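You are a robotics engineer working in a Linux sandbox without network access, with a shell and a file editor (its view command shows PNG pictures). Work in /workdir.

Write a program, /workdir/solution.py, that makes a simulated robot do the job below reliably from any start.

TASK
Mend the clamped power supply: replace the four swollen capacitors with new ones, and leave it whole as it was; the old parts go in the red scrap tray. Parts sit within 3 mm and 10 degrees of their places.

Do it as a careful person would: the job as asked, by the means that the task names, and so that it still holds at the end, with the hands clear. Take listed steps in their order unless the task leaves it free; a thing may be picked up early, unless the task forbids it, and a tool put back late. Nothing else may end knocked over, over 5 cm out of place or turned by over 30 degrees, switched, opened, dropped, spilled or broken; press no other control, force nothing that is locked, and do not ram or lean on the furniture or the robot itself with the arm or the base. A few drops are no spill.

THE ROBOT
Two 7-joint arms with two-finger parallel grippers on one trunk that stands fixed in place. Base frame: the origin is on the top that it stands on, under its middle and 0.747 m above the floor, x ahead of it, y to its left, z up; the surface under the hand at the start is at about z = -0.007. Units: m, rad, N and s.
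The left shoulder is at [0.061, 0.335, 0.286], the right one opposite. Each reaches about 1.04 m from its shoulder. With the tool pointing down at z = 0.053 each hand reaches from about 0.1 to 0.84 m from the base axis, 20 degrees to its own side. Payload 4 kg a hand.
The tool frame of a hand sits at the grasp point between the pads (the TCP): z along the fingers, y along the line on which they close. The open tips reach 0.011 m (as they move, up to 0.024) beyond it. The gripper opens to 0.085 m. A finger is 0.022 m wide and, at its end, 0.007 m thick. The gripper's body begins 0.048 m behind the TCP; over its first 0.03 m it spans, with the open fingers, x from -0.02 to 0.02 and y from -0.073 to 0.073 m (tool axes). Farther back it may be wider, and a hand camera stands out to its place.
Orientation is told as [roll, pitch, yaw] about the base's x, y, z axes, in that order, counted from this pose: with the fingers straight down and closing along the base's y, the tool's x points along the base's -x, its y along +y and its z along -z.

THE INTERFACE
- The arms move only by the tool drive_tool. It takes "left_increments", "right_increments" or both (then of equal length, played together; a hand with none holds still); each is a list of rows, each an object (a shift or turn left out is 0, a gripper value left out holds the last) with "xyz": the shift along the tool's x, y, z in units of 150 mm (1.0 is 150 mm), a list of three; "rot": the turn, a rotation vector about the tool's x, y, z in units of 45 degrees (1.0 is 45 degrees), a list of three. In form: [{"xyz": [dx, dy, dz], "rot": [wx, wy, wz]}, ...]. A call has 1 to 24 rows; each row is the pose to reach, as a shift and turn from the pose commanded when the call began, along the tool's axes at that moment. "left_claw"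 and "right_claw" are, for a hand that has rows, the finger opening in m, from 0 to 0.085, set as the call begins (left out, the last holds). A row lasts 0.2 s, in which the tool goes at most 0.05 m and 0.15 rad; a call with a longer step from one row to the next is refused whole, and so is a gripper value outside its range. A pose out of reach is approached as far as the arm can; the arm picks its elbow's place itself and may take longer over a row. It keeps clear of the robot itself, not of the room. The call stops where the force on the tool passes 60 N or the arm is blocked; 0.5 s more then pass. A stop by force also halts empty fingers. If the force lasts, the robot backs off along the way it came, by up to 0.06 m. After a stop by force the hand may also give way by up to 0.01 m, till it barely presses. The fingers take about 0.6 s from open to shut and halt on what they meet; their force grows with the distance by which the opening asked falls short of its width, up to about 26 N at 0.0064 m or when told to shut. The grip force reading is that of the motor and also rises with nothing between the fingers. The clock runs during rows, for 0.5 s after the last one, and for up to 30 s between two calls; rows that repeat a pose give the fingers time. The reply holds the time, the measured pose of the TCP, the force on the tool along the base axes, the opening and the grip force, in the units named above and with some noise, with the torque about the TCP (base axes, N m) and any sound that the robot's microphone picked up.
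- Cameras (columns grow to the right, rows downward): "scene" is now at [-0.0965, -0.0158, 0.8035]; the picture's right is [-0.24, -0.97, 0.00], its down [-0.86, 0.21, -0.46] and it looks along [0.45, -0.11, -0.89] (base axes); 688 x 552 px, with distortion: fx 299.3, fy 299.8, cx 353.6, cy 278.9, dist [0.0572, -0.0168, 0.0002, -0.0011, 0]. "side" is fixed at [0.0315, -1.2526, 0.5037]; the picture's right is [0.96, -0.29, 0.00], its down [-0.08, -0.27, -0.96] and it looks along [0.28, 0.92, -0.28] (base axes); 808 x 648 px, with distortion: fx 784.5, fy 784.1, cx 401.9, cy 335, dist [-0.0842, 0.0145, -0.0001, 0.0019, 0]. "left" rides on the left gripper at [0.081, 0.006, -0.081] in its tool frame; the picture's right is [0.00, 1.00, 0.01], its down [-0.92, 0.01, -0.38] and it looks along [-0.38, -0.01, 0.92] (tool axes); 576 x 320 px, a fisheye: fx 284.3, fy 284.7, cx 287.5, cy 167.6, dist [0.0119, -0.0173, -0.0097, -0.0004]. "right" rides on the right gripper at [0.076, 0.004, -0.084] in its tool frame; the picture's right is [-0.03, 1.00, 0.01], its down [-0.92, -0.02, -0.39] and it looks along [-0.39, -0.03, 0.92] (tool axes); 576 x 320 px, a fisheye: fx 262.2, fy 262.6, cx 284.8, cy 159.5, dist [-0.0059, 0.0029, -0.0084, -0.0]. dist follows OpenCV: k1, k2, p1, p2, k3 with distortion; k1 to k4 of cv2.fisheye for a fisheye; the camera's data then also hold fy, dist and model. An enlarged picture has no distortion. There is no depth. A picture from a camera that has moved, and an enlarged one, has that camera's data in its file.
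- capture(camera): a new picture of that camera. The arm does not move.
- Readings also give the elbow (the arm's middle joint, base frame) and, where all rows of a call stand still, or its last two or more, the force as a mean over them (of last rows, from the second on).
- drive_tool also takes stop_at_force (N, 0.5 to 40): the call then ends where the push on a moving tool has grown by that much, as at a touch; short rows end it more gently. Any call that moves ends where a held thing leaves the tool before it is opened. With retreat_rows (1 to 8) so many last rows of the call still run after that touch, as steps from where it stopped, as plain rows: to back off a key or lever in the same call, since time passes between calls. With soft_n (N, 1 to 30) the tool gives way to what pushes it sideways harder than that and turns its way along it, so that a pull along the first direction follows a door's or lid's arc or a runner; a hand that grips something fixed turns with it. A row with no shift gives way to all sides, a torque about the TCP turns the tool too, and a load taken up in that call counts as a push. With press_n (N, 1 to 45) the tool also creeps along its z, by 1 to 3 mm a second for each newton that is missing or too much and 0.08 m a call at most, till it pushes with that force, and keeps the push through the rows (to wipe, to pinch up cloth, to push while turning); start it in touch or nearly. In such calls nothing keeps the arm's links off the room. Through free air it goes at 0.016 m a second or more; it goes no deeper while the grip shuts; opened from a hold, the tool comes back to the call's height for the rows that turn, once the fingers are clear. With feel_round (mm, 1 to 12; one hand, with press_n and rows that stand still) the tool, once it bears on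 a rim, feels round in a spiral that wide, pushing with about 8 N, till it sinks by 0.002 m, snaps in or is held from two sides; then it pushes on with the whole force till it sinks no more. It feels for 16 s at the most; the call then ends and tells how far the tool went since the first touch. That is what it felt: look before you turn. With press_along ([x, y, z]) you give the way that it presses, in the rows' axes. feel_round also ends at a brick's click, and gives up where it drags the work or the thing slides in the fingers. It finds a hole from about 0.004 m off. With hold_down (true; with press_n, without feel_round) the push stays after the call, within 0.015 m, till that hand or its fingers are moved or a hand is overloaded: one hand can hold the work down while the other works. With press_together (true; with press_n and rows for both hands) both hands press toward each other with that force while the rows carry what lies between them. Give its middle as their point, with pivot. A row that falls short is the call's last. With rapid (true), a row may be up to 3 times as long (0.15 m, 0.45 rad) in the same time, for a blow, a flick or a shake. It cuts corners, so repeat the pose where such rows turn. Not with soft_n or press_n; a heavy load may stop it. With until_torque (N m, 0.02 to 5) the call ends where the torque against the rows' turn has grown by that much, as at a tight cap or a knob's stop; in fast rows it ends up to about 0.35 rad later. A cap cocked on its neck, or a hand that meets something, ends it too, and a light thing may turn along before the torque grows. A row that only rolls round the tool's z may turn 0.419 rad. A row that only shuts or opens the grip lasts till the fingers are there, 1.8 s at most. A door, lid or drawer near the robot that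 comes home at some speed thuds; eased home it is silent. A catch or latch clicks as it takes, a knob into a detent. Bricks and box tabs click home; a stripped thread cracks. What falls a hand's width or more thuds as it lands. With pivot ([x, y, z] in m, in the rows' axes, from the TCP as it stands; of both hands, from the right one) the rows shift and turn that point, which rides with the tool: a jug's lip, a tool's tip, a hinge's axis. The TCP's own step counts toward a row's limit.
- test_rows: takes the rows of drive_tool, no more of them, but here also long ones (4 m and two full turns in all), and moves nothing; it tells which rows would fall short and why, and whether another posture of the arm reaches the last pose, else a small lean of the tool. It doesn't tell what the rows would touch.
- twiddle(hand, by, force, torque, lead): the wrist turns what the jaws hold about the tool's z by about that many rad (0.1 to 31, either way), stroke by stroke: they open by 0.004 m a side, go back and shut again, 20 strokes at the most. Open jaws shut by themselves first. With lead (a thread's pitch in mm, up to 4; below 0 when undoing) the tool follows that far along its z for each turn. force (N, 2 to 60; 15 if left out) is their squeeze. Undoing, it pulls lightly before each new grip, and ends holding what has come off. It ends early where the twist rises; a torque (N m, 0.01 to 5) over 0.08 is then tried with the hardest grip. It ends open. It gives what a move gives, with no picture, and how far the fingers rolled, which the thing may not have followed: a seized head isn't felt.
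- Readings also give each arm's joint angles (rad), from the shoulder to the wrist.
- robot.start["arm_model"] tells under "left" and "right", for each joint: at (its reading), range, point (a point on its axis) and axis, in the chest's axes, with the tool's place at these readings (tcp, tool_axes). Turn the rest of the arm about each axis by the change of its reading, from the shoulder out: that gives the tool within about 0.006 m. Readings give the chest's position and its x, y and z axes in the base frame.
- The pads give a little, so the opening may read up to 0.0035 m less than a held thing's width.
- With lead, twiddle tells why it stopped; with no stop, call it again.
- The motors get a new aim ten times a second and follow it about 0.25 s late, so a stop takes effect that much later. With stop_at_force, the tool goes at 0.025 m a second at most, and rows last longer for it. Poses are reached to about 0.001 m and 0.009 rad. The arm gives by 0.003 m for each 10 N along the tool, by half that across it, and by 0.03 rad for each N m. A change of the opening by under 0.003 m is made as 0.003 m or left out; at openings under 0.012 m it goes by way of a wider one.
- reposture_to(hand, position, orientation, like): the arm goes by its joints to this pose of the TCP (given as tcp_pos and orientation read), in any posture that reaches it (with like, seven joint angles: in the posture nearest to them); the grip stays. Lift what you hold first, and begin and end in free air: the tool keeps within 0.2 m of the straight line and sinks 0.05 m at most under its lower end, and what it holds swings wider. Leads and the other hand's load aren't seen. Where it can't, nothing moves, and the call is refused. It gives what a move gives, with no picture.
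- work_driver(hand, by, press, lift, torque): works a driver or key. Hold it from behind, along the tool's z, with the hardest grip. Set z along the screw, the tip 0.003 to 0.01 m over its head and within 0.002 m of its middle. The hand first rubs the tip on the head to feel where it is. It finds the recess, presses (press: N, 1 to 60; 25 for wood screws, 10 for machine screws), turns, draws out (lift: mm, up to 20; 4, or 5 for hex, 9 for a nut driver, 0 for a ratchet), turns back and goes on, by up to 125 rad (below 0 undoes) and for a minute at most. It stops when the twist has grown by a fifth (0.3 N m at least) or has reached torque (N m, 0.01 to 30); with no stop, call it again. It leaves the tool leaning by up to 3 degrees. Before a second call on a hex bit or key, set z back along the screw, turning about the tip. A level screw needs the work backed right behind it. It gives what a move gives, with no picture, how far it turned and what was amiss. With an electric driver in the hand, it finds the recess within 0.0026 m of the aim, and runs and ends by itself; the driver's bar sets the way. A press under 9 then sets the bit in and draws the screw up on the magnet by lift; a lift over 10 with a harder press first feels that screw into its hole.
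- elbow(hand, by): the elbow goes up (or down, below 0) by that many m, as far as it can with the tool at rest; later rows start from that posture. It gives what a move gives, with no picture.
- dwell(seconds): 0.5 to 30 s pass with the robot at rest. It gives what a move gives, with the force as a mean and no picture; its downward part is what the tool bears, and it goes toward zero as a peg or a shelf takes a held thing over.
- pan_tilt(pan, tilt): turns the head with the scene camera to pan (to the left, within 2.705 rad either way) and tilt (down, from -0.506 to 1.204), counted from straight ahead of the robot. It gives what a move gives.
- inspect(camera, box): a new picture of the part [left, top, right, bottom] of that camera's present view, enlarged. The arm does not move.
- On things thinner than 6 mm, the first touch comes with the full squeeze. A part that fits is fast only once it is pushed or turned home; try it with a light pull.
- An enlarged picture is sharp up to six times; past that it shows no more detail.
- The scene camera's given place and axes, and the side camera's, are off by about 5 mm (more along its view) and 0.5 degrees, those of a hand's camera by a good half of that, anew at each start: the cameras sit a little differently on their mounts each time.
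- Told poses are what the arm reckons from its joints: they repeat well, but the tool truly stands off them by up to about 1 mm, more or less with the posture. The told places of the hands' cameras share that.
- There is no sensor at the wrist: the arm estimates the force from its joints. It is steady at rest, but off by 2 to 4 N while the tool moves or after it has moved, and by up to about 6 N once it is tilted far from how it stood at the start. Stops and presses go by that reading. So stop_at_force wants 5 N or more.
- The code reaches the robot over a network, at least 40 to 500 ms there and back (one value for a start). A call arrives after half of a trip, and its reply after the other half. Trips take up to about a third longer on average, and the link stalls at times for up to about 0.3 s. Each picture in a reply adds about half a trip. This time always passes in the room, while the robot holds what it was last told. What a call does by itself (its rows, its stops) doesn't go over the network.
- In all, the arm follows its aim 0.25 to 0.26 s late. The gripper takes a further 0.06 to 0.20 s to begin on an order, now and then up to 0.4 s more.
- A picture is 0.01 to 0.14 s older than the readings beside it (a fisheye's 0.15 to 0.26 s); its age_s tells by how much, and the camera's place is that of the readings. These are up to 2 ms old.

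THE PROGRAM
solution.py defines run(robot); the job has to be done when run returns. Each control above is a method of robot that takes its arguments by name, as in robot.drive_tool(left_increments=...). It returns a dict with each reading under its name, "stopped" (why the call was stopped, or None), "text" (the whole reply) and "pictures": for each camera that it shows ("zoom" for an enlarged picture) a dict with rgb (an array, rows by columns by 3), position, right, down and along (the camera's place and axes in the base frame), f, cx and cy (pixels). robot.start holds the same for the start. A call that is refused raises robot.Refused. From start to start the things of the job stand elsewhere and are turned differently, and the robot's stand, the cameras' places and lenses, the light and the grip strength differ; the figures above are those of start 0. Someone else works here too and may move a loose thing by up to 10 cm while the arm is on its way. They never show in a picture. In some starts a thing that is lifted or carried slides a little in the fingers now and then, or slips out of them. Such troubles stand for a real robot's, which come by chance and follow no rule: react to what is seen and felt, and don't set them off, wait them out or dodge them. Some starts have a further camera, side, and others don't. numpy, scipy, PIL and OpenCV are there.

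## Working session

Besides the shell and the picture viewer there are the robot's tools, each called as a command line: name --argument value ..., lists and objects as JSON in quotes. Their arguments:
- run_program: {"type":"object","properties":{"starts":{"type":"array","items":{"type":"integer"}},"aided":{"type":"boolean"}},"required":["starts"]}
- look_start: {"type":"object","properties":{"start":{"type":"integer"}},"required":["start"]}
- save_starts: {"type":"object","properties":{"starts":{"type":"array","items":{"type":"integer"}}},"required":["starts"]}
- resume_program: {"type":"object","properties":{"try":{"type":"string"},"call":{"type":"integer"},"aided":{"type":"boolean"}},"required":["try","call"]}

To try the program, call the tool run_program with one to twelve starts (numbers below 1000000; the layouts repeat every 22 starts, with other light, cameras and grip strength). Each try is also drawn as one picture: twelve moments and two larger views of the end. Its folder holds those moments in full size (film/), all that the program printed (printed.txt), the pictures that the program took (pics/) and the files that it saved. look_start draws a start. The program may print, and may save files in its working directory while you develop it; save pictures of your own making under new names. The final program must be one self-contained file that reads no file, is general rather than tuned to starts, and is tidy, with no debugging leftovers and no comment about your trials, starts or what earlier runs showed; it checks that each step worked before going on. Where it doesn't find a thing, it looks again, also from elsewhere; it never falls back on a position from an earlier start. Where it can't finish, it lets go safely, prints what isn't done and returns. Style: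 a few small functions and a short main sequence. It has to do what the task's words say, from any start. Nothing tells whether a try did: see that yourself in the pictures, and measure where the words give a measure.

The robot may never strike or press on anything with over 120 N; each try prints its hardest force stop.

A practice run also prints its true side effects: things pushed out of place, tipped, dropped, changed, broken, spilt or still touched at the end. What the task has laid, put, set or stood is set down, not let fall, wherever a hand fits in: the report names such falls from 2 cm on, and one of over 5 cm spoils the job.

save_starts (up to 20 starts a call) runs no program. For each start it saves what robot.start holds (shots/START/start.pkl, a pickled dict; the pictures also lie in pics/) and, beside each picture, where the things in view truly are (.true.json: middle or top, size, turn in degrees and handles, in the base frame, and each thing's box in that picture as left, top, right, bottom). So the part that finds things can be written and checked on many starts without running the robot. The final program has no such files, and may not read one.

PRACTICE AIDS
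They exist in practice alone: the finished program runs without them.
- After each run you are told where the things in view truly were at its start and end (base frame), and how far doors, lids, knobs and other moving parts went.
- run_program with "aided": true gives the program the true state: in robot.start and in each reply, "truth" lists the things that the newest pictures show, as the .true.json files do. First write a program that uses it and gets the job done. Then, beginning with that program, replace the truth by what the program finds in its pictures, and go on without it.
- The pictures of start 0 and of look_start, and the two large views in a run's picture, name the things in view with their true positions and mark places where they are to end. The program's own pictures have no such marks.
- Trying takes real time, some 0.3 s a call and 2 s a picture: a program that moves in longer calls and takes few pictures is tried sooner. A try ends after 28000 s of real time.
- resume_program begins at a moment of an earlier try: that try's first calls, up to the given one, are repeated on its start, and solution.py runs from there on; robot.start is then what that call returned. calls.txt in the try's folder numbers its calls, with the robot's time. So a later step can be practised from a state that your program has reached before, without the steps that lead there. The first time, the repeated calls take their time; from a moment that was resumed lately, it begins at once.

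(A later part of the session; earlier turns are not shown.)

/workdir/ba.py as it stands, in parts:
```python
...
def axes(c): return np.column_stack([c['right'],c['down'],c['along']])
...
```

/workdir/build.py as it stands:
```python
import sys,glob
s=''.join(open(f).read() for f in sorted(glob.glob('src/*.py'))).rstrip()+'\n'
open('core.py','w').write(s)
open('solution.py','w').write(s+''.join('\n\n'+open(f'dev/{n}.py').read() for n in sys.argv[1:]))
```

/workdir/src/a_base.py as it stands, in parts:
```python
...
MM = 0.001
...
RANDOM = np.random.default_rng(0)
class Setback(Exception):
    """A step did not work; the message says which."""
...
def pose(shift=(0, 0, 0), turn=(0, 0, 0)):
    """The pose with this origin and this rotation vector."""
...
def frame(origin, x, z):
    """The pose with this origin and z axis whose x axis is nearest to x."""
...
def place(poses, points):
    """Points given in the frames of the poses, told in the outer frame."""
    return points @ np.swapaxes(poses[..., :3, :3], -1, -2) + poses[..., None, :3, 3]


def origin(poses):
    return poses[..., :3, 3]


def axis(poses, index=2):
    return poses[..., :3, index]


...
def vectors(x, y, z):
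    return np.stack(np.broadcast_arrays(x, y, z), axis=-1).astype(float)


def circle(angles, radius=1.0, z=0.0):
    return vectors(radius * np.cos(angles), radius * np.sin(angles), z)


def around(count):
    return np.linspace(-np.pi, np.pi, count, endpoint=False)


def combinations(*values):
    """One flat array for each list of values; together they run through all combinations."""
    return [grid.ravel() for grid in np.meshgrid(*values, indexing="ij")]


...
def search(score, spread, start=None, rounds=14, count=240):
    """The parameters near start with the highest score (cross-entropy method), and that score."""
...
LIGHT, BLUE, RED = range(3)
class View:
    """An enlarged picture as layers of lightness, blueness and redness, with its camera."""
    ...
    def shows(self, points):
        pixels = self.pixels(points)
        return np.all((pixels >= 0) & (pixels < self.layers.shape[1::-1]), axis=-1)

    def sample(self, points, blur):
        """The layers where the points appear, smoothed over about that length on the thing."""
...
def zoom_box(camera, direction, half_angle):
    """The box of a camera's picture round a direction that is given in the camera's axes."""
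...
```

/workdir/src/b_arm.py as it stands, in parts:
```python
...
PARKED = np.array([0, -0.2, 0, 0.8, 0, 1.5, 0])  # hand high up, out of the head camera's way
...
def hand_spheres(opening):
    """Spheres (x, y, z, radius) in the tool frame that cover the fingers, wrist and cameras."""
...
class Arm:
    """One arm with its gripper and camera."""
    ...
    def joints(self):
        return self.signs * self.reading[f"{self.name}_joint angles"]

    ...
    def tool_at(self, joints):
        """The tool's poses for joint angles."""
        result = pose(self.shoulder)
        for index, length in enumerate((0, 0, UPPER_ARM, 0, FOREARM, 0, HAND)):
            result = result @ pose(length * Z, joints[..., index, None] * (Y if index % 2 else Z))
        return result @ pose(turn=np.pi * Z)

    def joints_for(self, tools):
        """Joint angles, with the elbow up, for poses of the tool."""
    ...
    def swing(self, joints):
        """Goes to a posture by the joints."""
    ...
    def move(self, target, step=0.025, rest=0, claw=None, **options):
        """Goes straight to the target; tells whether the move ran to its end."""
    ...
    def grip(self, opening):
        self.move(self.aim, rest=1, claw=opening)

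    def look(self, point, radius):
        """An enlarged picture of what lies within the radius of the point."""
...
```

View /workdir/v/a.png

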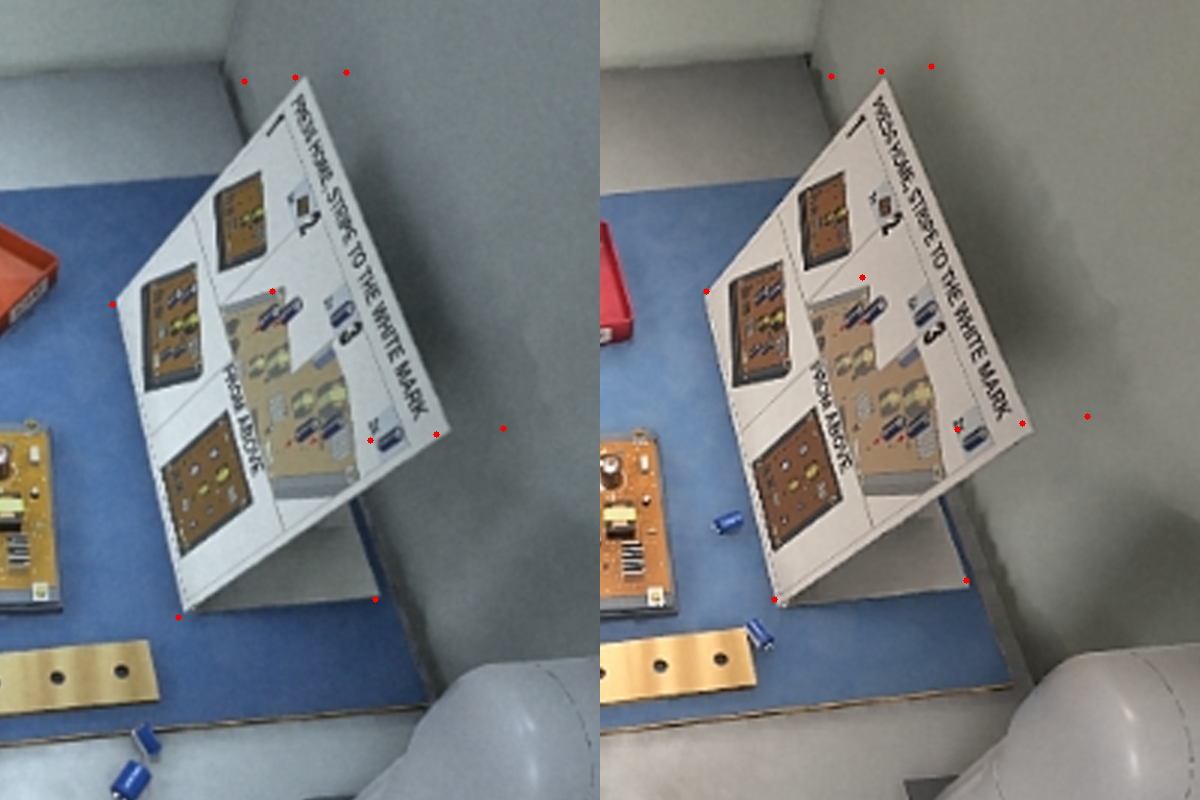

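```bash
cd /workdir && cat > src/c_bench.py <<'E'
# ---------------------------------------------------------------- the things on the bench
# Nominal sizes in mm, to be multiplied by the measured scale; blocks are (x0, x1, y0, y1, top).

MAT_SIZE, MAT_THICKNESS = (750, 550), 12
RACK = (289, 351, -232, 25, 12)
WALL = (-2000, 2000, 290, 400, 2000)
LEAFLET_FOOT, LEAFLET_LEAN, LEAFLET = (50, 65, 0), np.radians(30), (-215, 215, 0, 110, 310)
BOARD_SIZE, BOARD_HEIGHT = (190, 195), 26
CHASSIS = (-112, 112, -105, 105, 2)
COMPONENTS = [(-8, 30, 36, 68, 22), (-3, 23, -16, 7, 20), (47, 80, 52, 73, 21),
              (-3, 26, -69, -52, 21), (-80, -56, -79, -55, 12), (-46, -22, -79, -55, 12)]
SMALL_COMPONENTS = [(-17, -7, 76, 86, 14), (29, 39, 22, 32, 14), (31, 41, -85, -75, 14),
                    (-68, -50, 79, 87, 13), (52, 82, -90, -82, 11)]
CLAMPS = [(x - 10, x + 10, y - 8, y + 8, 10) for x in (-100, 100) for y in (-82, 82)]
SEATS = [(-45, 46, "large"), (-45, -12, "large"), (62, 0, "small"), (62, -52, "small")]
SIZES = {"large": (12.5, 31, 7, 10, 17.7), "small": (9, 27, 7, 7.5, 14.2)}
ROBOT_FEET = [(-60, 65, -45, 45, 130), (-160, 10, -35, 35, 900),
              (5, 115, 275, 385, 350), (5, 115, -385, -275, 350)]


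@dataclass(frozen=True)
class Size:
    """The measures of one kind of capacitor and of the ring that is printed round its seat."""
    name: str
    radius: float
    length: float
    pin_length: float
    pin_pitch: float
    ring: float


@dataclass(eq=False)
class Capacitor:
    """Its pose lies in the can's bottom, with z toward the top and x toward the stripe."""
    pose: np.ndarray
    size: Size

    def point(self, share):
        return origin(self.pose) + share * self.size.length * axis(self.pose)

    def box(self):
        return (self.pose @ pose(self.size.length / 2 * Z),
                np.array([0.9 * self.size.radius, 0.9 * self.size.radius, self.size.length / 2]))


def blocks(base, scale, listed, depth=40):
    """Boxes (middle pose, half sizes) for blocks that are listed in the frame base."""
    corners = np.array([[(x0, y0, -depth), (x1, y1, top)] for x0, x1, y0, y1, top in listed])
    return [(base @ pose((high + low) / 2), (high - low) / 2) for low, high in corners * scale * MM]


def distance_to(boxes, points):
    nearest = np.full(points.shape[:-1], np.inf)
    for middle, half in boxes:
        excess = np.abs((points - origin(middle)) @ middle[:3, :3]) - half
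        nearest = np.minimum(nearest, norm(np.maximum(excess, 0), axis=-1)
                             + np.minimum(excess.max(axis=-1), 0))
    return nearest


@dataclass
class Bench:
    """Where the top of the blue mat and of the circuit board lie, and what stands on them."""
    mat: np.ndarray
    board: np.ndarray
    scale: float
    tray: tuple = None

    def size(self, name):
        return Size(name, *np.multiply(SIZES[name], self.scale * MM))

    def seats(self):
        """The capacitors as they stand when they are home."""
        return [Capacitor(self.board @ frame(vectors(x, y, 0) * self.scale * MM, -Y, Z),
                          self.size(name)) for x, y, name in SEATS]

    def leaflet(self):
        foot = self.mat @ pose(np.multiply(LEAFLET_FOOT, self.scale * MM), -LEAFLET_LEAN * X)
        return blocks(foot, self.scale, [LEAFLET], 0)

    def fixtures(self):
        on_mat = [(-MAT_SIZE[0] / 2, MAT_SIZE[0] / 2, -MAT_SIZE[1] / 2, MAT_SIZE[1] / 2, 0),
                  (-2000, 2000, -2000, 2000, -MAT_THICKNESS), RACK, WALL]
        return (blocks(self.mat, self.scale, on_mat, 500) + self.leaflet()
                + blocks(self.board, self.scale, [CHASSIS] + COMPONENTS + SMALL_COMPONENTS + CLAMPS)
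                + blocks(pose(), 1, ROBOT_FEET))


# ---------------------------------------------------------------- finding the large things

def floor_grid(middle, half, step):
    ticks = np.arange(-half, half, step)
    return vectors(ticks[None, :], ticks[:, None], 0) + middle


def blobs(mask, grid, thickness):
    """The grid points of each patch of the mask that is so many cells thick, largest first."""
    kernel = cv2.getStructuringElement(cv2.MORPH_ELLIPSE, (thickness, thickness))
    count, labels = cv2.connectedComponents(
        cv2.morphologyEx(mask.astype(np.uint8), cv2.MORPH_OPEN, kernel))
    return sorted((grid[labels == label] for label in range(1, count)), key=len, reverse=True)


def enclose(patches, name):
    """Pose and half sides (the longer first) of the rectangle round the largest patch."""
    if not patches:
        raise Setback(f"the {name} is not to be seen")
    (x, y), sides, angle = cv2.minAreaRect((patches[0][:, :2] / MM).astype(np.float32))
    turn = np.radians(angle + (90 if sides[0] < sides[1] else 0))
    return pose((x * MM, y * MM, patches[0][0, 2]), turn * Z), np.sort(sides)[::-1] * MM / 2


def fit_rectangle(views, start, half, colour, spread, widths):
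    """Fits a level rectangle whose inside has more of the colour (weights of the layers).

    The spread is that of x, y, z, turn and scale.  Gives the pose, the scale and the contrast.
    """
    along = np.linspace(-0.75, 0.75, 25)
    outward = np.repeat([X, -X, Y, -Y], len(along), axis=0)
    edge = (outward + np.cross(Z, outward) * np.tile(along, 4)[:, None]) * [*half, 0]

    def contrast(trials):
        poses = start @ pose(trials[:, :3], trials[:, 3:4] * Z)
        inside, outside = (place(poses, edge * (1 + trials[:, 4, None, None]) + way * outward)
                           for way in (-width, width))
        return np.mean([np.tanh((view.sample(inside, width / 2) - view.sample(outside, width / 2))
                                @ colour).mean(axis=-1) for view in views], axis=0)

    best = None
    for width in widths:
        best, score = search(contrast, np.multiply(spread, width / widths[0]), best)
    return start @ pose(best[:3], best[3] * Z), 1 + best[4], score


def spot_board(view):
    """The rough pose and scale of the circuit board in a view of the whole bench."""
    grid = floor_grid((0.45, 0, 0.03), 0.45, 3 * MM)
    layers = view.sample(grid, 3 * MM)
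    warmth = np.clip(-layers[..., BLUE] - layers[..., RED] / 2, -0.2, 0.6) * view.shows(grid)
    middle = grid.reshape(-1, 3)[cv2.blur(warmth, (55, 55)).argmax()]
    half = np.multiply(BOARD_SIZE, MM / 2)
    fits = [fit_rectangle([view], pose(middle, turn * Z), half, -Y, (0.015, 0.015, 0, 0.15, 0.03),
                          (10 * MM, 3 * MM)) for turn in around(4) / 4]
    board, scale, contrast = max(fits, key=lambda fit: fit[2])
    if contrast < 0.25:
        raise Setback("the power supply is not to be seen")
    tops = np.array([((x0 + x1) / 2 + side * (x1 - x0), (y0 + y1) / 2, top - 3)
                     for x0, x1, y0, y1, top in COMPONENTS for side in (-0.3, 0.3)])
    turned = board @ pose(turn=around(4)[:, None] * Z)
    covered = view.sample(place(turned, tops * scale * MM), 3 * MM)[..., BLUE].mean(axis=-1)
    return turned[covered.argmax()], scale


def find_mat(view, board, scale):
    """The pose of the blue mat, which lies turned much as the board does."""
    grid = floor_grid(origin(board) - BOARD_HEIGHT * scale * MM * Z, 0.7, 4 * MM)
    layers = view.sample(grid, 3 * MM)
    blueness, seen = layers[..., BLUE] - layers[..., RED] / 2, view.shows(grid)
    mask = seen & (blueness > np.percentile(blueness[seen], (40, 96)).mean())
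    rough, _ = enclose(blobs(mask, grid, 3), "blue mat")
    rough = frame(origin(rough), axis(rough, 0) * np.sign(axis(rough, 0) @ axis(board, 0)), Z)
    return fit_rectangle([view], rough, np.multiply(MAT_SIZE, scale * MM / 2), (0, 2, -1),
                         (0.02, 0.02, 0, 0.04, 0), (20 * MM, 7 * MM, 2.5 * MM))[0]


E
python build.py; cat > off.py <<'E'
import pickle,cv2,numpy as np
def overview(d):
    c=dict(d['scene']); K=np.array([[c['f'],0,c['cx']],[0,c['fy'],c['cy']],[0,0,1]]); K2=K.copy(); K2[1,1]=c['f']
    c['rgb']=cv2.undistort(c['rgb'],K,np.array(c['dist']),None,K2)[80:440,120:580]; c['cx']-=120; c['cy']-=80
    return c
def G(T,n): return [t for t in T if t['name'].startswith(n) and 'centre' in t]
def yaw(T): return np.degrees(np.arctan2(T[1,0],T[0,0]))
def wrap(a): return (a+180)%360-180
np.set_printoptions(precision=1,suppress=True,linewidth=170)
E
cat > t1.py <<'E'
from off import *; from core import *
import time
for i in range(22):
    d=pickle.load(open(f'data/survey{i}.pkl','rb')); T=d['truth']; t=time.time()
    v=View(overview(d)); b,s=spot_board(v); s0=G(T,'blue')[0]['size'][0]/.75; m=find_mat(v,b,s0)
    print(i,(b[:2,3]-G(T,'clamp')[0]['centre'][:2])*1e3,round(wrap(yaw(b)-G(T,'clamp')[0]['yaw']),1),round(s/s0,3),(m[:2,3]-G(T,'blue')[0]['centre'][:2])*1e3,round(wrap(yaw(m)-G(T,'blue')[0]['yaw']),1),round(time.time()-t,1))
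E
python t1.py
```

```text
0 [-7.9 -0.8] -0.2 1.008 [-1.4 -1.5] -0.3 0.8
1 [ 5.6 -3.5] -0.2 1.016 [ 6.8 -7.1] -0.2 0.8
2 [ 7.7 -3. ] 0.2 1.028 [ 8.1 -6.6] 0.0 0.6
3 [  7.2 -10.4] -0.0 1.018 [ 10.6 -14.5] 0.3 0.8
4 [ 4.3 10.1] -0.4 1.051 [6.9 3.5] -0.1 0.8
5 [6.9 7.2] 0.4 1.023 [10.7  5.5] 0.4 0.6
6 [-3.8  7.2] -0.3 1.018 [-1.2  5.4] 0.3 0.6
7 [-6.1  4.8] 0.5 1.009 [0.  1.2] -0.1 0.5
8 [-7.9  4.3] 0.6 1.017 [-6.2 -0.1] 0.3 0.5
9 [6.9 7.5] -0.7 1.013 [8.4 3. ] -0.5 0.5
10 [3.9 8. ] -0.0 1.019 [ 8.1 11.7] 0.1 0.5
11 [6.9 7.7] 0.1 1.006 [13.   9.6] 0.3 0.6
12 [-6.3  0.2] 0.3 1.009 [-0.8 -5.7] 0.3 0.6
13 [2.6 0.1] 0.2 1.017 [7.5 1.8] -0.3 0.5
14 [-12.5   5.6] 0.4 1.009 [-7.7  3.6] 0.7 0.6
15 [1.2 9. ] 0.2 1.016 [7.6 7.5] 0.6 0.5
16 [ 2.1 -2.3] 0.7 1.011 [ 7.1 -5.8] 0.5 0.7
17 [18.4 -1.8] -0.0 1.011 [24.1 -0.5] -0.1 0.5
18 [ 7.9 -0.7] 0.5 1.027 [10.1 -5.3] -0.4 0.5
19 [ 3.9 14.2] 0.8 1.063 [5.1 9.1] 1.0 0.5
20 [ 0.8 21.5] 0.2 1.055 [ 3.3 16.2] 0.7 0.5
21 [ 0.7 15.3] -0.5 1.007 [ 5.7 11.6] -0.4 0.6
```

```bash
cd /workdir && cat > src/e_cell.py <<'E'
# ---------------------------------------------------------------- moving about and looking

def downward(points, yaws, leans=(0,), ways=(0,)):
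    """Tool poses at the points with the fingers down, for all yaws, leans and ways to lean."""
    yaw, lean, way = combinations(yaws, leans, ways)
    keep = (lean > 0) | (way == way[0])
    turned = pose(turn=circle(way, lean)[keep]) @ frame(0, circle(yaw[keep]), -Z)
    return pose(np.asarray(points)[..., None, :]) @ turned


def clearance(boxes, tools, opening):
    spheres = hand_spheres(opening)
    return (distance_to(boxes, place(tools, spheres[:, :3])) - spheres[:, 3]).min(axis=-1)


def lean_of(tools):
    return np.arccos(np.clip(-axis(tools)[..., 2], -1, 1))


class Cell:
    """The robot together with what it knows of the bench."""

    def __init__(self, robot):
        self.robot = robot
        self.arms = [Arm(robot, "left"), Arm(robot, "right")]
        self.bench = None
        self.head_error = pose()
        self.loose = []

    def obstacles(self, besides=None):
        boxes = self.bench.fixtures() + self.bench.tray_walls() if self.bench.tray else self.bench.fixtures()
        return boxes + [part.box() for part in self.bench.seats() + self.loose
                        if besides is None or norm(part.point(0.5) - besides.point(0.5)) > 8 * MM]

    def park(self, *arms):
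        for arm in arms:
            if np.abs(arm.joints - PARKED)[:6].max() > 0.1:
                self.travel(arm, arm.tool_at(np.append(PARKED[:6], arm.joints[6] / 2)))

    def travel(self, arm, target):
        """Takes the hand to a far pose, by the lowest way that is clear."""
        start, goal = arm.joints, arm.joints_for(target)
        boxes = self.obstacles() if self.bench else []
        needed = min(0.025, *clearance(boxes, arm.tool_at(np.array([start, goal])), arm.opening) - 5 * MM)
        for share in (0, 0.08, 0.16, 0.3, 0.5, 0.8):
            raised = [ends + share * (PARKED - ends) * [0, 1, 1, 1, 0, 1, 0] for ends in (start, goal)]
            stops = [start, *(raised if share else []), goal]
            way = np.linspace(stops[:-1], stops[1:], 25)
            if clearance(boxes, arm.tool_at(way), arm.opening).min() >= needed:
                break
        for stop in stops[1:]:
            arm.swing(stop)

    def head_views(self, tiles):
        """Views of the bench from the head, cut into so many tiles each way."""
        self.park(*self.arms)
        self.robot.pan_tilt(pan=-0.1, tilt=1.05)
        lens, views = self.robot.start["pictures"]["scene"], []
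        half = np.array([0.8, 0.62]) / tiles
        for column, row in product(range(1 - tiles, tiles, 2), repeat=2):
            box = zoom_box(lens, np.append(half * (column, row) * 0.9, 1), half)
            view = View(self.robot.inspect(camera="scene", box=box)["pictures"]["zoom"])
            view.eye, view.axes = place(self.head_error, view.eye)[0], self.head_error[:3, :3] @ view.axes
            views.append(view)
        return views

    def close_views(self, point, radius, distance, arms=None):
        """Views of a point from three sides, by the hand that gets there most easily."""
        stations = pose(-vectors([-0.03, 0.07, 0.07], [0, 0.06, -0.06], distance))
        tools = downward(point, around(12), (0, 0.25, 0.5), around(8))[:, None] @ stations
        room = np.minimum(clearance(self.obstacles(), tools, 0.085).min(axis=1), 0.03)
        choices = []
        for arm in arms or self.arms:
            way = np.abs(arm.joints_for(tools[:, 0]) - arm.joints).max(axis=-1)
            ease = np.minimum(arm.ease(tools).min(axis=1), 0.25)
            merit = 6 * ease + 60 * room - lean_of(tools[:, 0]) - 0.1 * way
            choices.append((merit.max(), arm, tools[merit.argmax()]))
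        _, arm, chosen = max(choices, key=lambda choice: choice[0])
        self.park(*(other for other in self.arms if other is not arm))
        self.travel(arm, chosen[0])
        views = []
        for station in chosen:
            arm.move(station, rest=2, claw=0.085)
            views.append(arm.look(point, radius))
        return views


E
cat > dev/log.py <<'E'
import pickle, traceback, time as _time
LOG=open('log.txt','w',buffering=1); STORE=[]
np.set_printoptions(precision=1,suppress=True,linewidth=200)
def log(*a): print(*a,file=LOG)
_vi=View.__init__
def _init(self,picture,correction=0.0):
    _vi(self,picture,correction); self.pic=picture
View.__init__=_init
def pack(v):
    if isinstance(v,View): return dict(v.pic,position=v.eye,right=v.axes[:,0],down=v.axes[:,1],along=v.axes[:,2],rgb=None,n=v.pic['n'])
    if isinstance(v,(list,tuple)): return [pack(x) for x in v]
    if isinstance(v,dict): return {k:pack(x) for k,x in v.items()}
    if hasattr(v,'__dataclass_fields__'): return dict(pack(vars(v)),cls=type(v).__name__)
    return v
def keep(tag,**k):
    STORE.append(dict(pack(k),tag=tag)); pickle.dump(STORE,open('store.pkl','wb'))
class Spy:
    def __init__(s,r): s.r=r; s.start=r.start; s.Refused=r.Refused; s.n=0; s.truth=r.start.get('truth')
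    def __getattr__(s,name):
        def call(**k):
            try: o=getattr(s.r,name)(**k)
            except s.r.Refused as e: log('REFUSED',name,e); raise
            s.n+=1
            if name=='inspect':
                o['pictures']['zoom']['n']=s.n; s.truth=o.get('truth')
                cv2.imwrite(f'z{s.n}.jpg',o['pictures']['zoom']['rgb'][...,::-1],[cv2.IMWRITE_JPEG_QUALITY,98,cv2.IMWRITE_JPEG_SAMPLING_FACTOR,cv2.IMWRITE_JPEG_SAMPLING_FACTOR_444])
                log(f'#{s.n}',name,k['camera'])
            else:
                for h in('left','right'):
                    if k.get('hand')==h or h+'_increments' in k:
                        if h+'_tcp_pos' not in o: log(f'#{s.n}',name,o['text'][:200]); continue
                        log(f'#{s.n}',round(o['time']),name[:5],h[0],np.array(o[h+'_tcp_pos'])*1e3,np.degrees(o[h+'_orientation']).round().astype(int),'F',np.array(o[h+'_wrist_force']),'w',round(o[h+'_grip_width']*1e3,1),'q3',round(o[h+'_joint angles'][2],2),
                            {a:(round(b,4) if isinstance(b,float) else b) for a,b in k.items() if 'incr' not in a and a not in('hand','position','orientation','like')} or '',(o['stopped'] or '')[:160],
                            {a:b for a,b in o.items() if not a.startswith(('left','right','chest','head','stopped')) and a not in('text','truth','pictures','time')} or '')
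            return o
        return call
E
cat > dev/collect.py <<'E'
def run(robot):
    robot=Spy(robot); T=robot.start['truth']
    try:
        c=Cell(robot); keep('truth',truth=T)
        v=c.head_views(1); tiles=c.head_views(2); keep('head',views=v,tiles=tiles)
        b,s=spot_board(v[0]); c.bench=Bench(find_mat(v[0],b,s),b,s)
        for a in c.arms[::-1]:
            vs=c.close_views(origin(b),.16,.2,[a]); keep('board',views=vs,hand=a.name,pose=a.pose)
            for w in(.03,):
                a.grip(w); a.grip(w); keep('fingers',views=[a.look(place(a.pose,Z*.005)[0],.04)],hand=a.name,pose=a.pose,w=a.opening)
        for t in T:
            if t['name'].startswith('new'):
                try:
                    vs=c.close_views(np.array(t['centre'])+RANDOM.normal(0,.003,3),.045,.11)
                    a=max(c.arms,key=lambda a:a.reading['time'])
                    keep('cap',views=vs,truth=t,hand=a.name,pose=a.pose,now=robot.truth)
                except Setback as e: log('SETBACK',e)
    except Exception: log(traceback.format_exc())
E
python build.py log collect; df -h /workdir | tail -1; du -sh runs data
```

```text
/dev/vda        252G  3.0G   79G   4% /
915M	runs
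510M	data
```

run_program --starts '[1,12]' --aided true

```text
start 1: the program ran to its end; ended at 90 s after 62 calls; force stops 0; side effects: none; picture: runs/010_start1/film.png
truly, at the start (base frame, m): new capacitor middle [0.187, 0.089, 0.022], turned 176.0 degrees; new capacitor middle [0.137, -0.134, 0.011], turned 47.0 degrees; new capacitor middle [0.171, 0.0, 0.012], turned -180.0 degrees; new capacitor middle [0.174, -0.157, 0.012], turned -131.0 degrees; swollen capacitor middle [0.466, 0.003, 0.049], turned 176.0 degrees; swollen capacitor middle [0.462, -0.053, 0.049], turned 176.0 degrees; swollen capacitor middle [0.365, 0.049, 0.047], turned 176.0 degrees; swollen capacitor middle [0.361, -0.001, 0.047], turned 176.0 degrees; red scrap tray top [0.754, -0.053, 0.014], turned -44.0 degrees; capacitor leaflet middle [0.499, -0.306, 0.139], turned -180.0 degrees; blue job board middle [0.548, -0.148, 0.01], turned -180.0 degrees; clamped power supply middle [0.421, -0.006, 0.033], turned 176.0 degrees; red scrap tray middle [0.754, -0.053, 0.028], turned -44.0 degrees
truly, at the end (base frame, m): new capacitor middle [0.187, 0.089, 0.022], turned 176.0 degrees; new capacitor middle [0.137, -0.134, 0.011], turned 47.0 degrees; new capacitor middle [0.171, 0.0, 0.012], turned -180.0 degrees; new capacitor middle [0.174, -0.157, 0.012], turned -131.0 degrees; swollen capacitor middle [0.466, 0.003, 0.049], turned 176.0 degrees; swollen capacitor middle [0.462, -0.053, 0.049], turned 176.0 degrees; swollen capacitor middle [0.365, 0.049, 0.047], turned 176.0 degrees; swollen capacitor middle [0.361, -0.001, 0.047], turned 176.0 degrees; red scrap tray top [0.754, -0.053, 0.014], turned -44.0 degrees; clamped power supply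 middle [0.421, -0.006, 0.033], turned 176.0 degrees; capacitor leaflet middle [0.499, -0.306, 0.139], turned -180.0 degrees

start 12: the program ran to its end; ended at 96 s after 61 calls; force stops 0; side effects: none; picture: runs/010_start12/film.png
truly, at the start (base frame, m): new capacitor middle [0.164, -0.271, 0.017], turned -28.0 degrees; new capacitor middle [0.452, -0.181, 0.017], turned -22.0 degrees; new capacitor middle [0.171, -0.355, 0.013], turned 112.0 degrees; new capacitor middle [0.23, -0.387, 0.002], turned -138.0 degrees; swollen capacitor middle [0.294, -0.087, 0.044], turned -92.0 degrees; swollen capacitor middle [0.35, -0.089, 0.044], turned -92.0 degrees; swollen capacitor middle [0.252, -0.189, 0.041], turned -92.0 degrees; swollen capacitor middle [0.302, -0.19, 0.041], turned -92.0 degrees; red scrap tray top [0.339, 0.209, 0.009], turned 84.0 degrees; blue job board middle [0.432, -0.01, 0.005], turned -92.0 degrees; capacitor leaflet middle [0.588, -0.064, 0.129], turned -92.0 degrees; clamped power supply middle [0.304, -0.131, 0.028], turned -92.0 degrees; red scrap tray middle [0.339, 0.209, 0.021], turned 84.0 degrees
truly, at the end (base frame, m): new capacitor middle [0.164, -0.271, 0.017], turned -28.0 degrees; new capacitor middle [0.452, -0.181, 0.017], turned -22.0 degrees; new capacitor middle [0.171, -0.355, 0.013], turned 112.0 degrees; new capacitor middle [0.23, -0.387, 0.002], turned -138.0 degrees; swollen capacitor middle [0.294, -0.087, 0.044], turned -92.0 degrees; swollen capacitor middle [0.35, -0.089, 0.044], turned -92.0 degrees; swollen capacitor middle [0.252, -0.189, 0.041], turned -92.0 degrees; swollen capacitor middle [0.302, -0.19, 0.041], turned -92.0 degrees; red scrap tray top [0.339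, 0.209, 0.009], turned 84.0 degrees; clamped power supply middle [0.304, -0.131, 0.028], turned -92.0 degrees; blue job board middle [0.432, -0.01, 0.005], turned -92.0 degrees; capacitor leaflet middle [0.588, -0.064, 0.129], turned -92.0 degrees
```

```bash
cd /workdir && ls runs/010_start12 runs/010_start12/pics | head -60 | tr '\n' ' '; grep -v inspect runs/010_start12/log.txt | cut -c1-110 | tail -22; cat >> off.py <<'E'
import os,glob
def load(run):
    import core
    S=pickle.load(open(f'runs/{run}/store.pkl','rb'))
    class Lazy(core.View):
        def __init__(s,p): s.p=p
        def __getattr__(s,k):
            if k.startswith('__'): raise AttributeError(k)
            s.rgb=cv2.imread(f'runs/{run}/z{s.p["n"]}.jpg')[...,::-1].copy(); core.View.__init__(s,dict(s.p,rgb=s.rgb)); return s.__dict__[k]
    def un(v):
        if isinstance(v,dict):
            if 'along' in v: return Lazy(v)
            d={k:un(x) for k,x in v.items()}
            return getattr(core,d.pop('cls'))(**d) if 'cls' in d else d
        return [un(x) for x in v] if isinstance(v,list) else v
    return un(S)
def tag(S,t): return [s for s in S if s['tag']==t]
def sheet(ims,cols,size,out='v/a.png'):
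    ims=[cv2.resize(i,(size,size*i.shape[0]//i.shape[1]),interpolation=cv2.INTER_AREA) for i in ims]; H=max(i.shape[0] for i in ims)
    ims=[cv2.copyMakeBorder(i,0,H-i.shape[0],0,0,0) for i in ims]
    while len(ims)%cols: ims.append(ims[0]*0)
    cv2.imwrite(out,np.vstack([np.hstack(ims[i:i+cols]) for i in range(0,len(ims),cols)])[...,::-1])
E
python -c "
from off import *
ims=[]
for r in('010_start1','010_start12'):
    S=load(r); ims+=[v.rgb for s in tag(S,'cap') for v in s['views']]
ims+=[v.rgb for s in tag(S,'board')[:1]+tag(S,'fingers')+tag(S,'head') for v in s['views']]
sheet(ims,6,230)"
```

```text
runs/010_start12: calls.txt film film.png log.txt pics printed.txt solution.py store.pkl z12.jpg z14.jpg z16.jpg z19.jpg z23.jpg z25.jpg z27.jpg z30.jpg z33.jpg z35.jpg z37.jpg z4.jpg z42.jpg z44.jpg z46.jpg z50.jpg z52.jpg z54.jpg z57.jpg z59.jpg z6.jpg z61.jpg z7.jpg z8.jpg z9.jpg  runs/010_start12/pics: 000_left.json 000_left.png 000_right.json 000_right.png 000_scene.json 000_scene.png 000_side.json 000_side.png 005_zoom.json 005_zoom.png 007_zoom.json 007_zoom.png 008_zoom.json 008_zoom.png 009_zoom.json 009_zoom.png 010_zoom.json 010_zoom.png 014_zoom.json 014_zoom.png 016_zoom.json 016_zoom.png 019_zoom.json 019_zoom.png #26 42 drive l [237.5 -61.1 230.1] [ 0  0 90] F [-1.7  1.3  0.9] w 85.2 q3 -0.05 {'left_claw': 0.085}  
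#28 44 drive l [237.7 -61.1 229.9] [ 0  0 90] F [-1.5  1.3  0.7] w 29.6 q3 -0.05 {'left_claw': 0.03}  
#29 45 drive l [237.7 -61.1 229.9] [ 0  0 90] F [-1.9  1.2  0.6] w 29.6 q3 -0.05 {'left_claw': 0.03}  
#31 49 repos l [ 203.4 -297.6  121.9] [25 14 63] F [-0.5  0.3 -1. ] w 29.6 q3 -0.01   
#32 51 drive l [ 203.1 -297.6  121.7] [25 14 63] F [-0.8  0.5 -1. ] w 85.2 q3 -0.01 {'left_claw': 0.085}  
#34 53 drive l [ 292.8 -240.8   72.6] [25 14 63] F [0.2 0.9 0.4] w 85.2 q3 0.03 {'left_claw': 0.085}  
#36 56 drive l [ 202.  -180.7  123.1] [25 14 63] F [-0.2 -0.9 -1.6] w 85.2 q3 -0.01 {'left_claw': 0.085}  
#38 57 repos l [ 215.9 -198.8  176. ] [20 17 62] F [ 0.  -1.  -0.6] w 85.2 q3 -0.02   
#39 60 repos l [ 409.6 -197.1  175.3] [ -4 -16   2] F [-0.6 -0.8  0.8] w 85.2 q3 -0.01   
#40 62 repos l [ 400.7 -183.9  113.4] [  0 -15   0] F [-0.7 -0.2  1.3] w 85.2 q3 0.02   
#41 63 drive l [ 400.8 -184.   113.8] [  0 -15   0] F [-0.7 -0.3  1.4] w 85.2 q3 0.02 {'left_claw': 0.085}  
#43 66 drive l [ 497.2 -244.2  138.6] [  0 -15   0] F [0.8 0.3 1.8] w 85.2 q3 -0.01 {'left_claw': 0.085}  
#45 68 drive l [ 497.1 -124.2  138.5] [  0 -14   0] F [-0.6 -0.1  2.1] w 85.2 q3 -0.0 {'left_claw': 0.085}  
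#47 72 repos l [420.7 329.9 801.3] [-56  25 106] F [-1.1 -0.7  1.1] w 85.2 q3 0.01   
#48 79 repos r [ 183.4 -409.2  115.8] [28  7 32] F [ 3.  -0.9 -0.1] w 30.8 q3 0.03   
#49 80 drive r [ 183.6 -409.5  115.9] [28  7 32] F [ 3.5 -0.8 -0.5] w 84.8 q3 0.03 {'right_claw': 0.085}  
#51 83 drive r [ 293.4 -404.2   75.5] [28  7 32] F [ 0.4 -0.5  0.7] w 84.8 q3 -0.04 {'right_claw': 0.085}  
#53 86 drive r [ 242.8 -311.   131.4] [28  7 32] F [ 1.6 -0.7 -2. ] w 84.8 q3 -0.09 {'right_claw': 0.085}  
#55 89 repos r [ 250.8 -453.6   87.6] [28 -7 58] F [ 2.8 -1.1  0.9] w 84.8 q3 0.02   
#56 90 drive r [ 250.9 -453.4   87.7] [28 -7 58] F [ 2.6 -0.9  0.6] w 84.8 q3 0.02 {'right_claw': 0.085}  
#58 93 drive r [ 349.6 -393.4   73. ] [28 -7 58] F [ 1.9 -2.8 -0.6] w 84.8 q3 -0.03 {'right_claw': 0.085}  
#60 95 drive r [ 255.5 -344.   128.7] [28 -7 58] F [ 2.4 -2.1 -0.9] w 84.8 q3 -0.04 {'right_claw': 0.085}  
```

View /workdir/v/a.png

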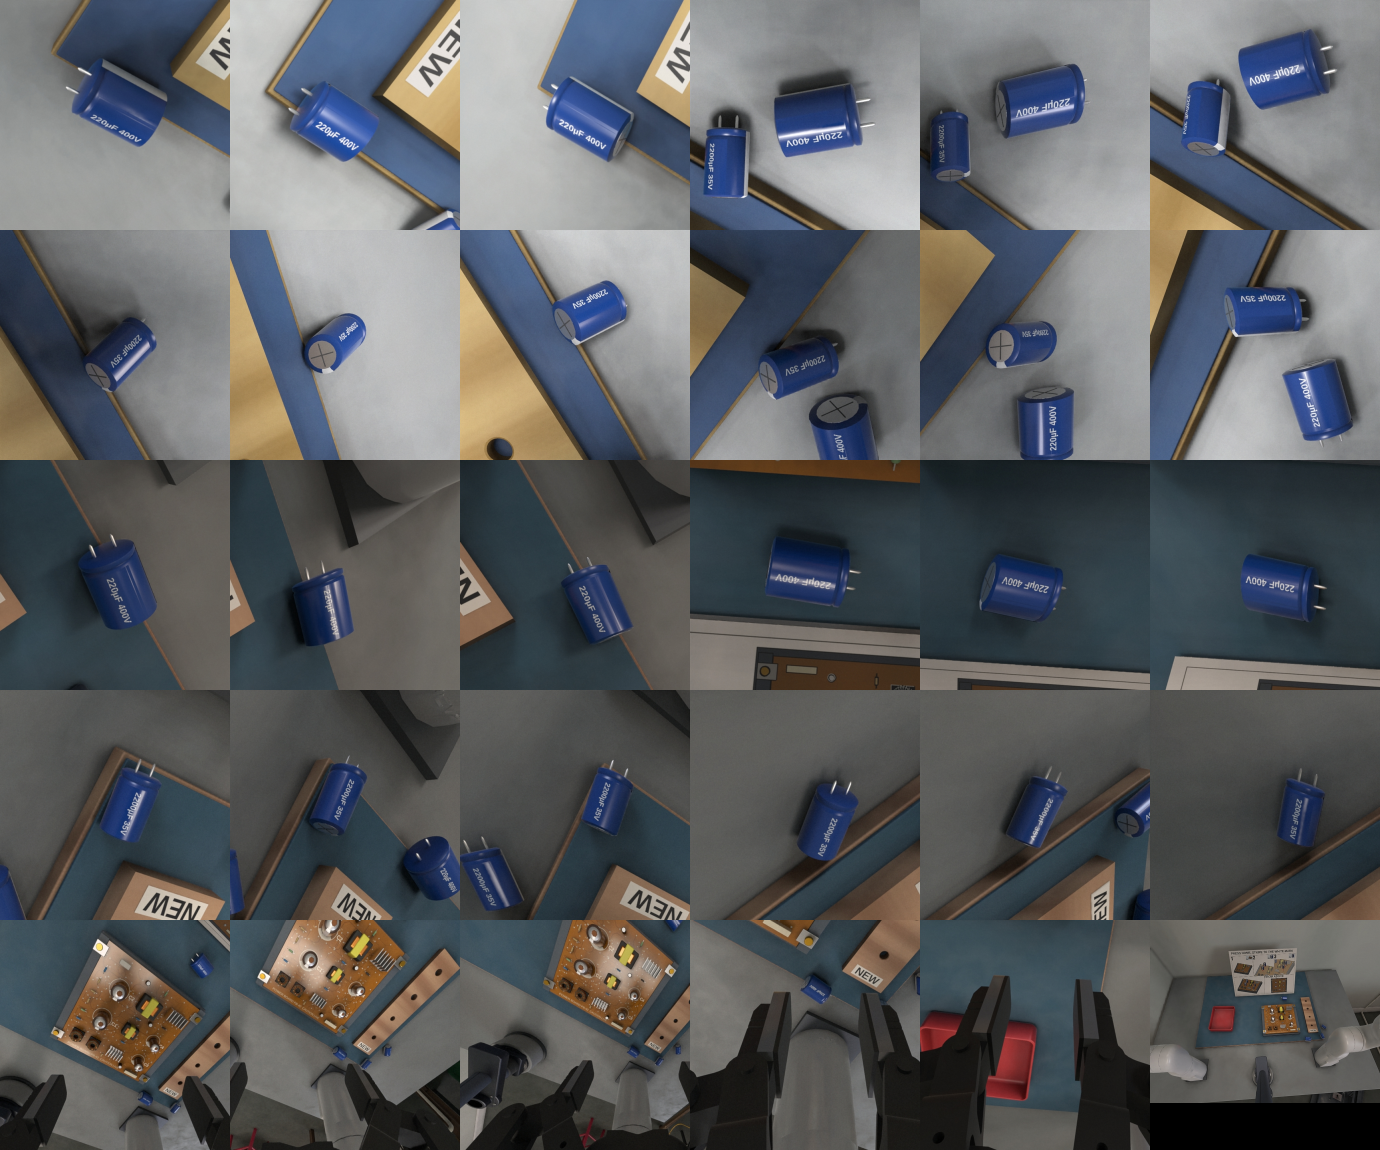

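```bash
cd /workdir && python - <<'E'
s=open('src/e_cell.py').read()
s=s.replace("stations = pose(-vectors([-0.03, 0.07, 0.07], [0, 0.06, -0.06], distance))","stations = pose(-vectors([0.02, 0.12, 0.12], [0, 0.06, -0.06], 0) + distance * (0.45 * X - Z))")
s=s.replace('''    def park(self''','''    def free_spot(self):
        """A clear place on the mat that both hands reach."""
        half = np.multiply(MAT_SIZE, self.bench.scale * MM / 2) - 0.07
        spots = place(self.bench.mat, vectors(*combinations(*np.linspace(-half, half, 40).T), 0))
        room = np.minimum(distance_to(self.obstacles()[2:], spots), 0.085)
        stretch = np.max([np.abs(norm(spots - arm.shoulder, axis=1) - 0.58) for arm in self.arms], axis=0)
        return spots[np.argmax(room - 0.15 * stretch)]

    def park(self''')
open('src/e_cell.py','w').write(s)
s=open('dev/collect.py').read()
s=s.replace('''            for w in(.03,):
''','''            tools=downward(c.free_spot(),around(12),(0,.25),around(8))@pose((.04,0,-.09))
            m=np.minimum(a.ease(tools),.25)*6+60*np.minimum(clearance(c.obstacles(),tools,.085),.03)-lean_of(tools)-.1*np.abs(a.joints_for(tools)-a.joints).max(1)
            c.travel(a,tools[m.argmax()])
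            for w in(.03,0):
''')
open('dev/collect.py','w').write(s)
E
python build.py log collect
```

```text
(no output)
```

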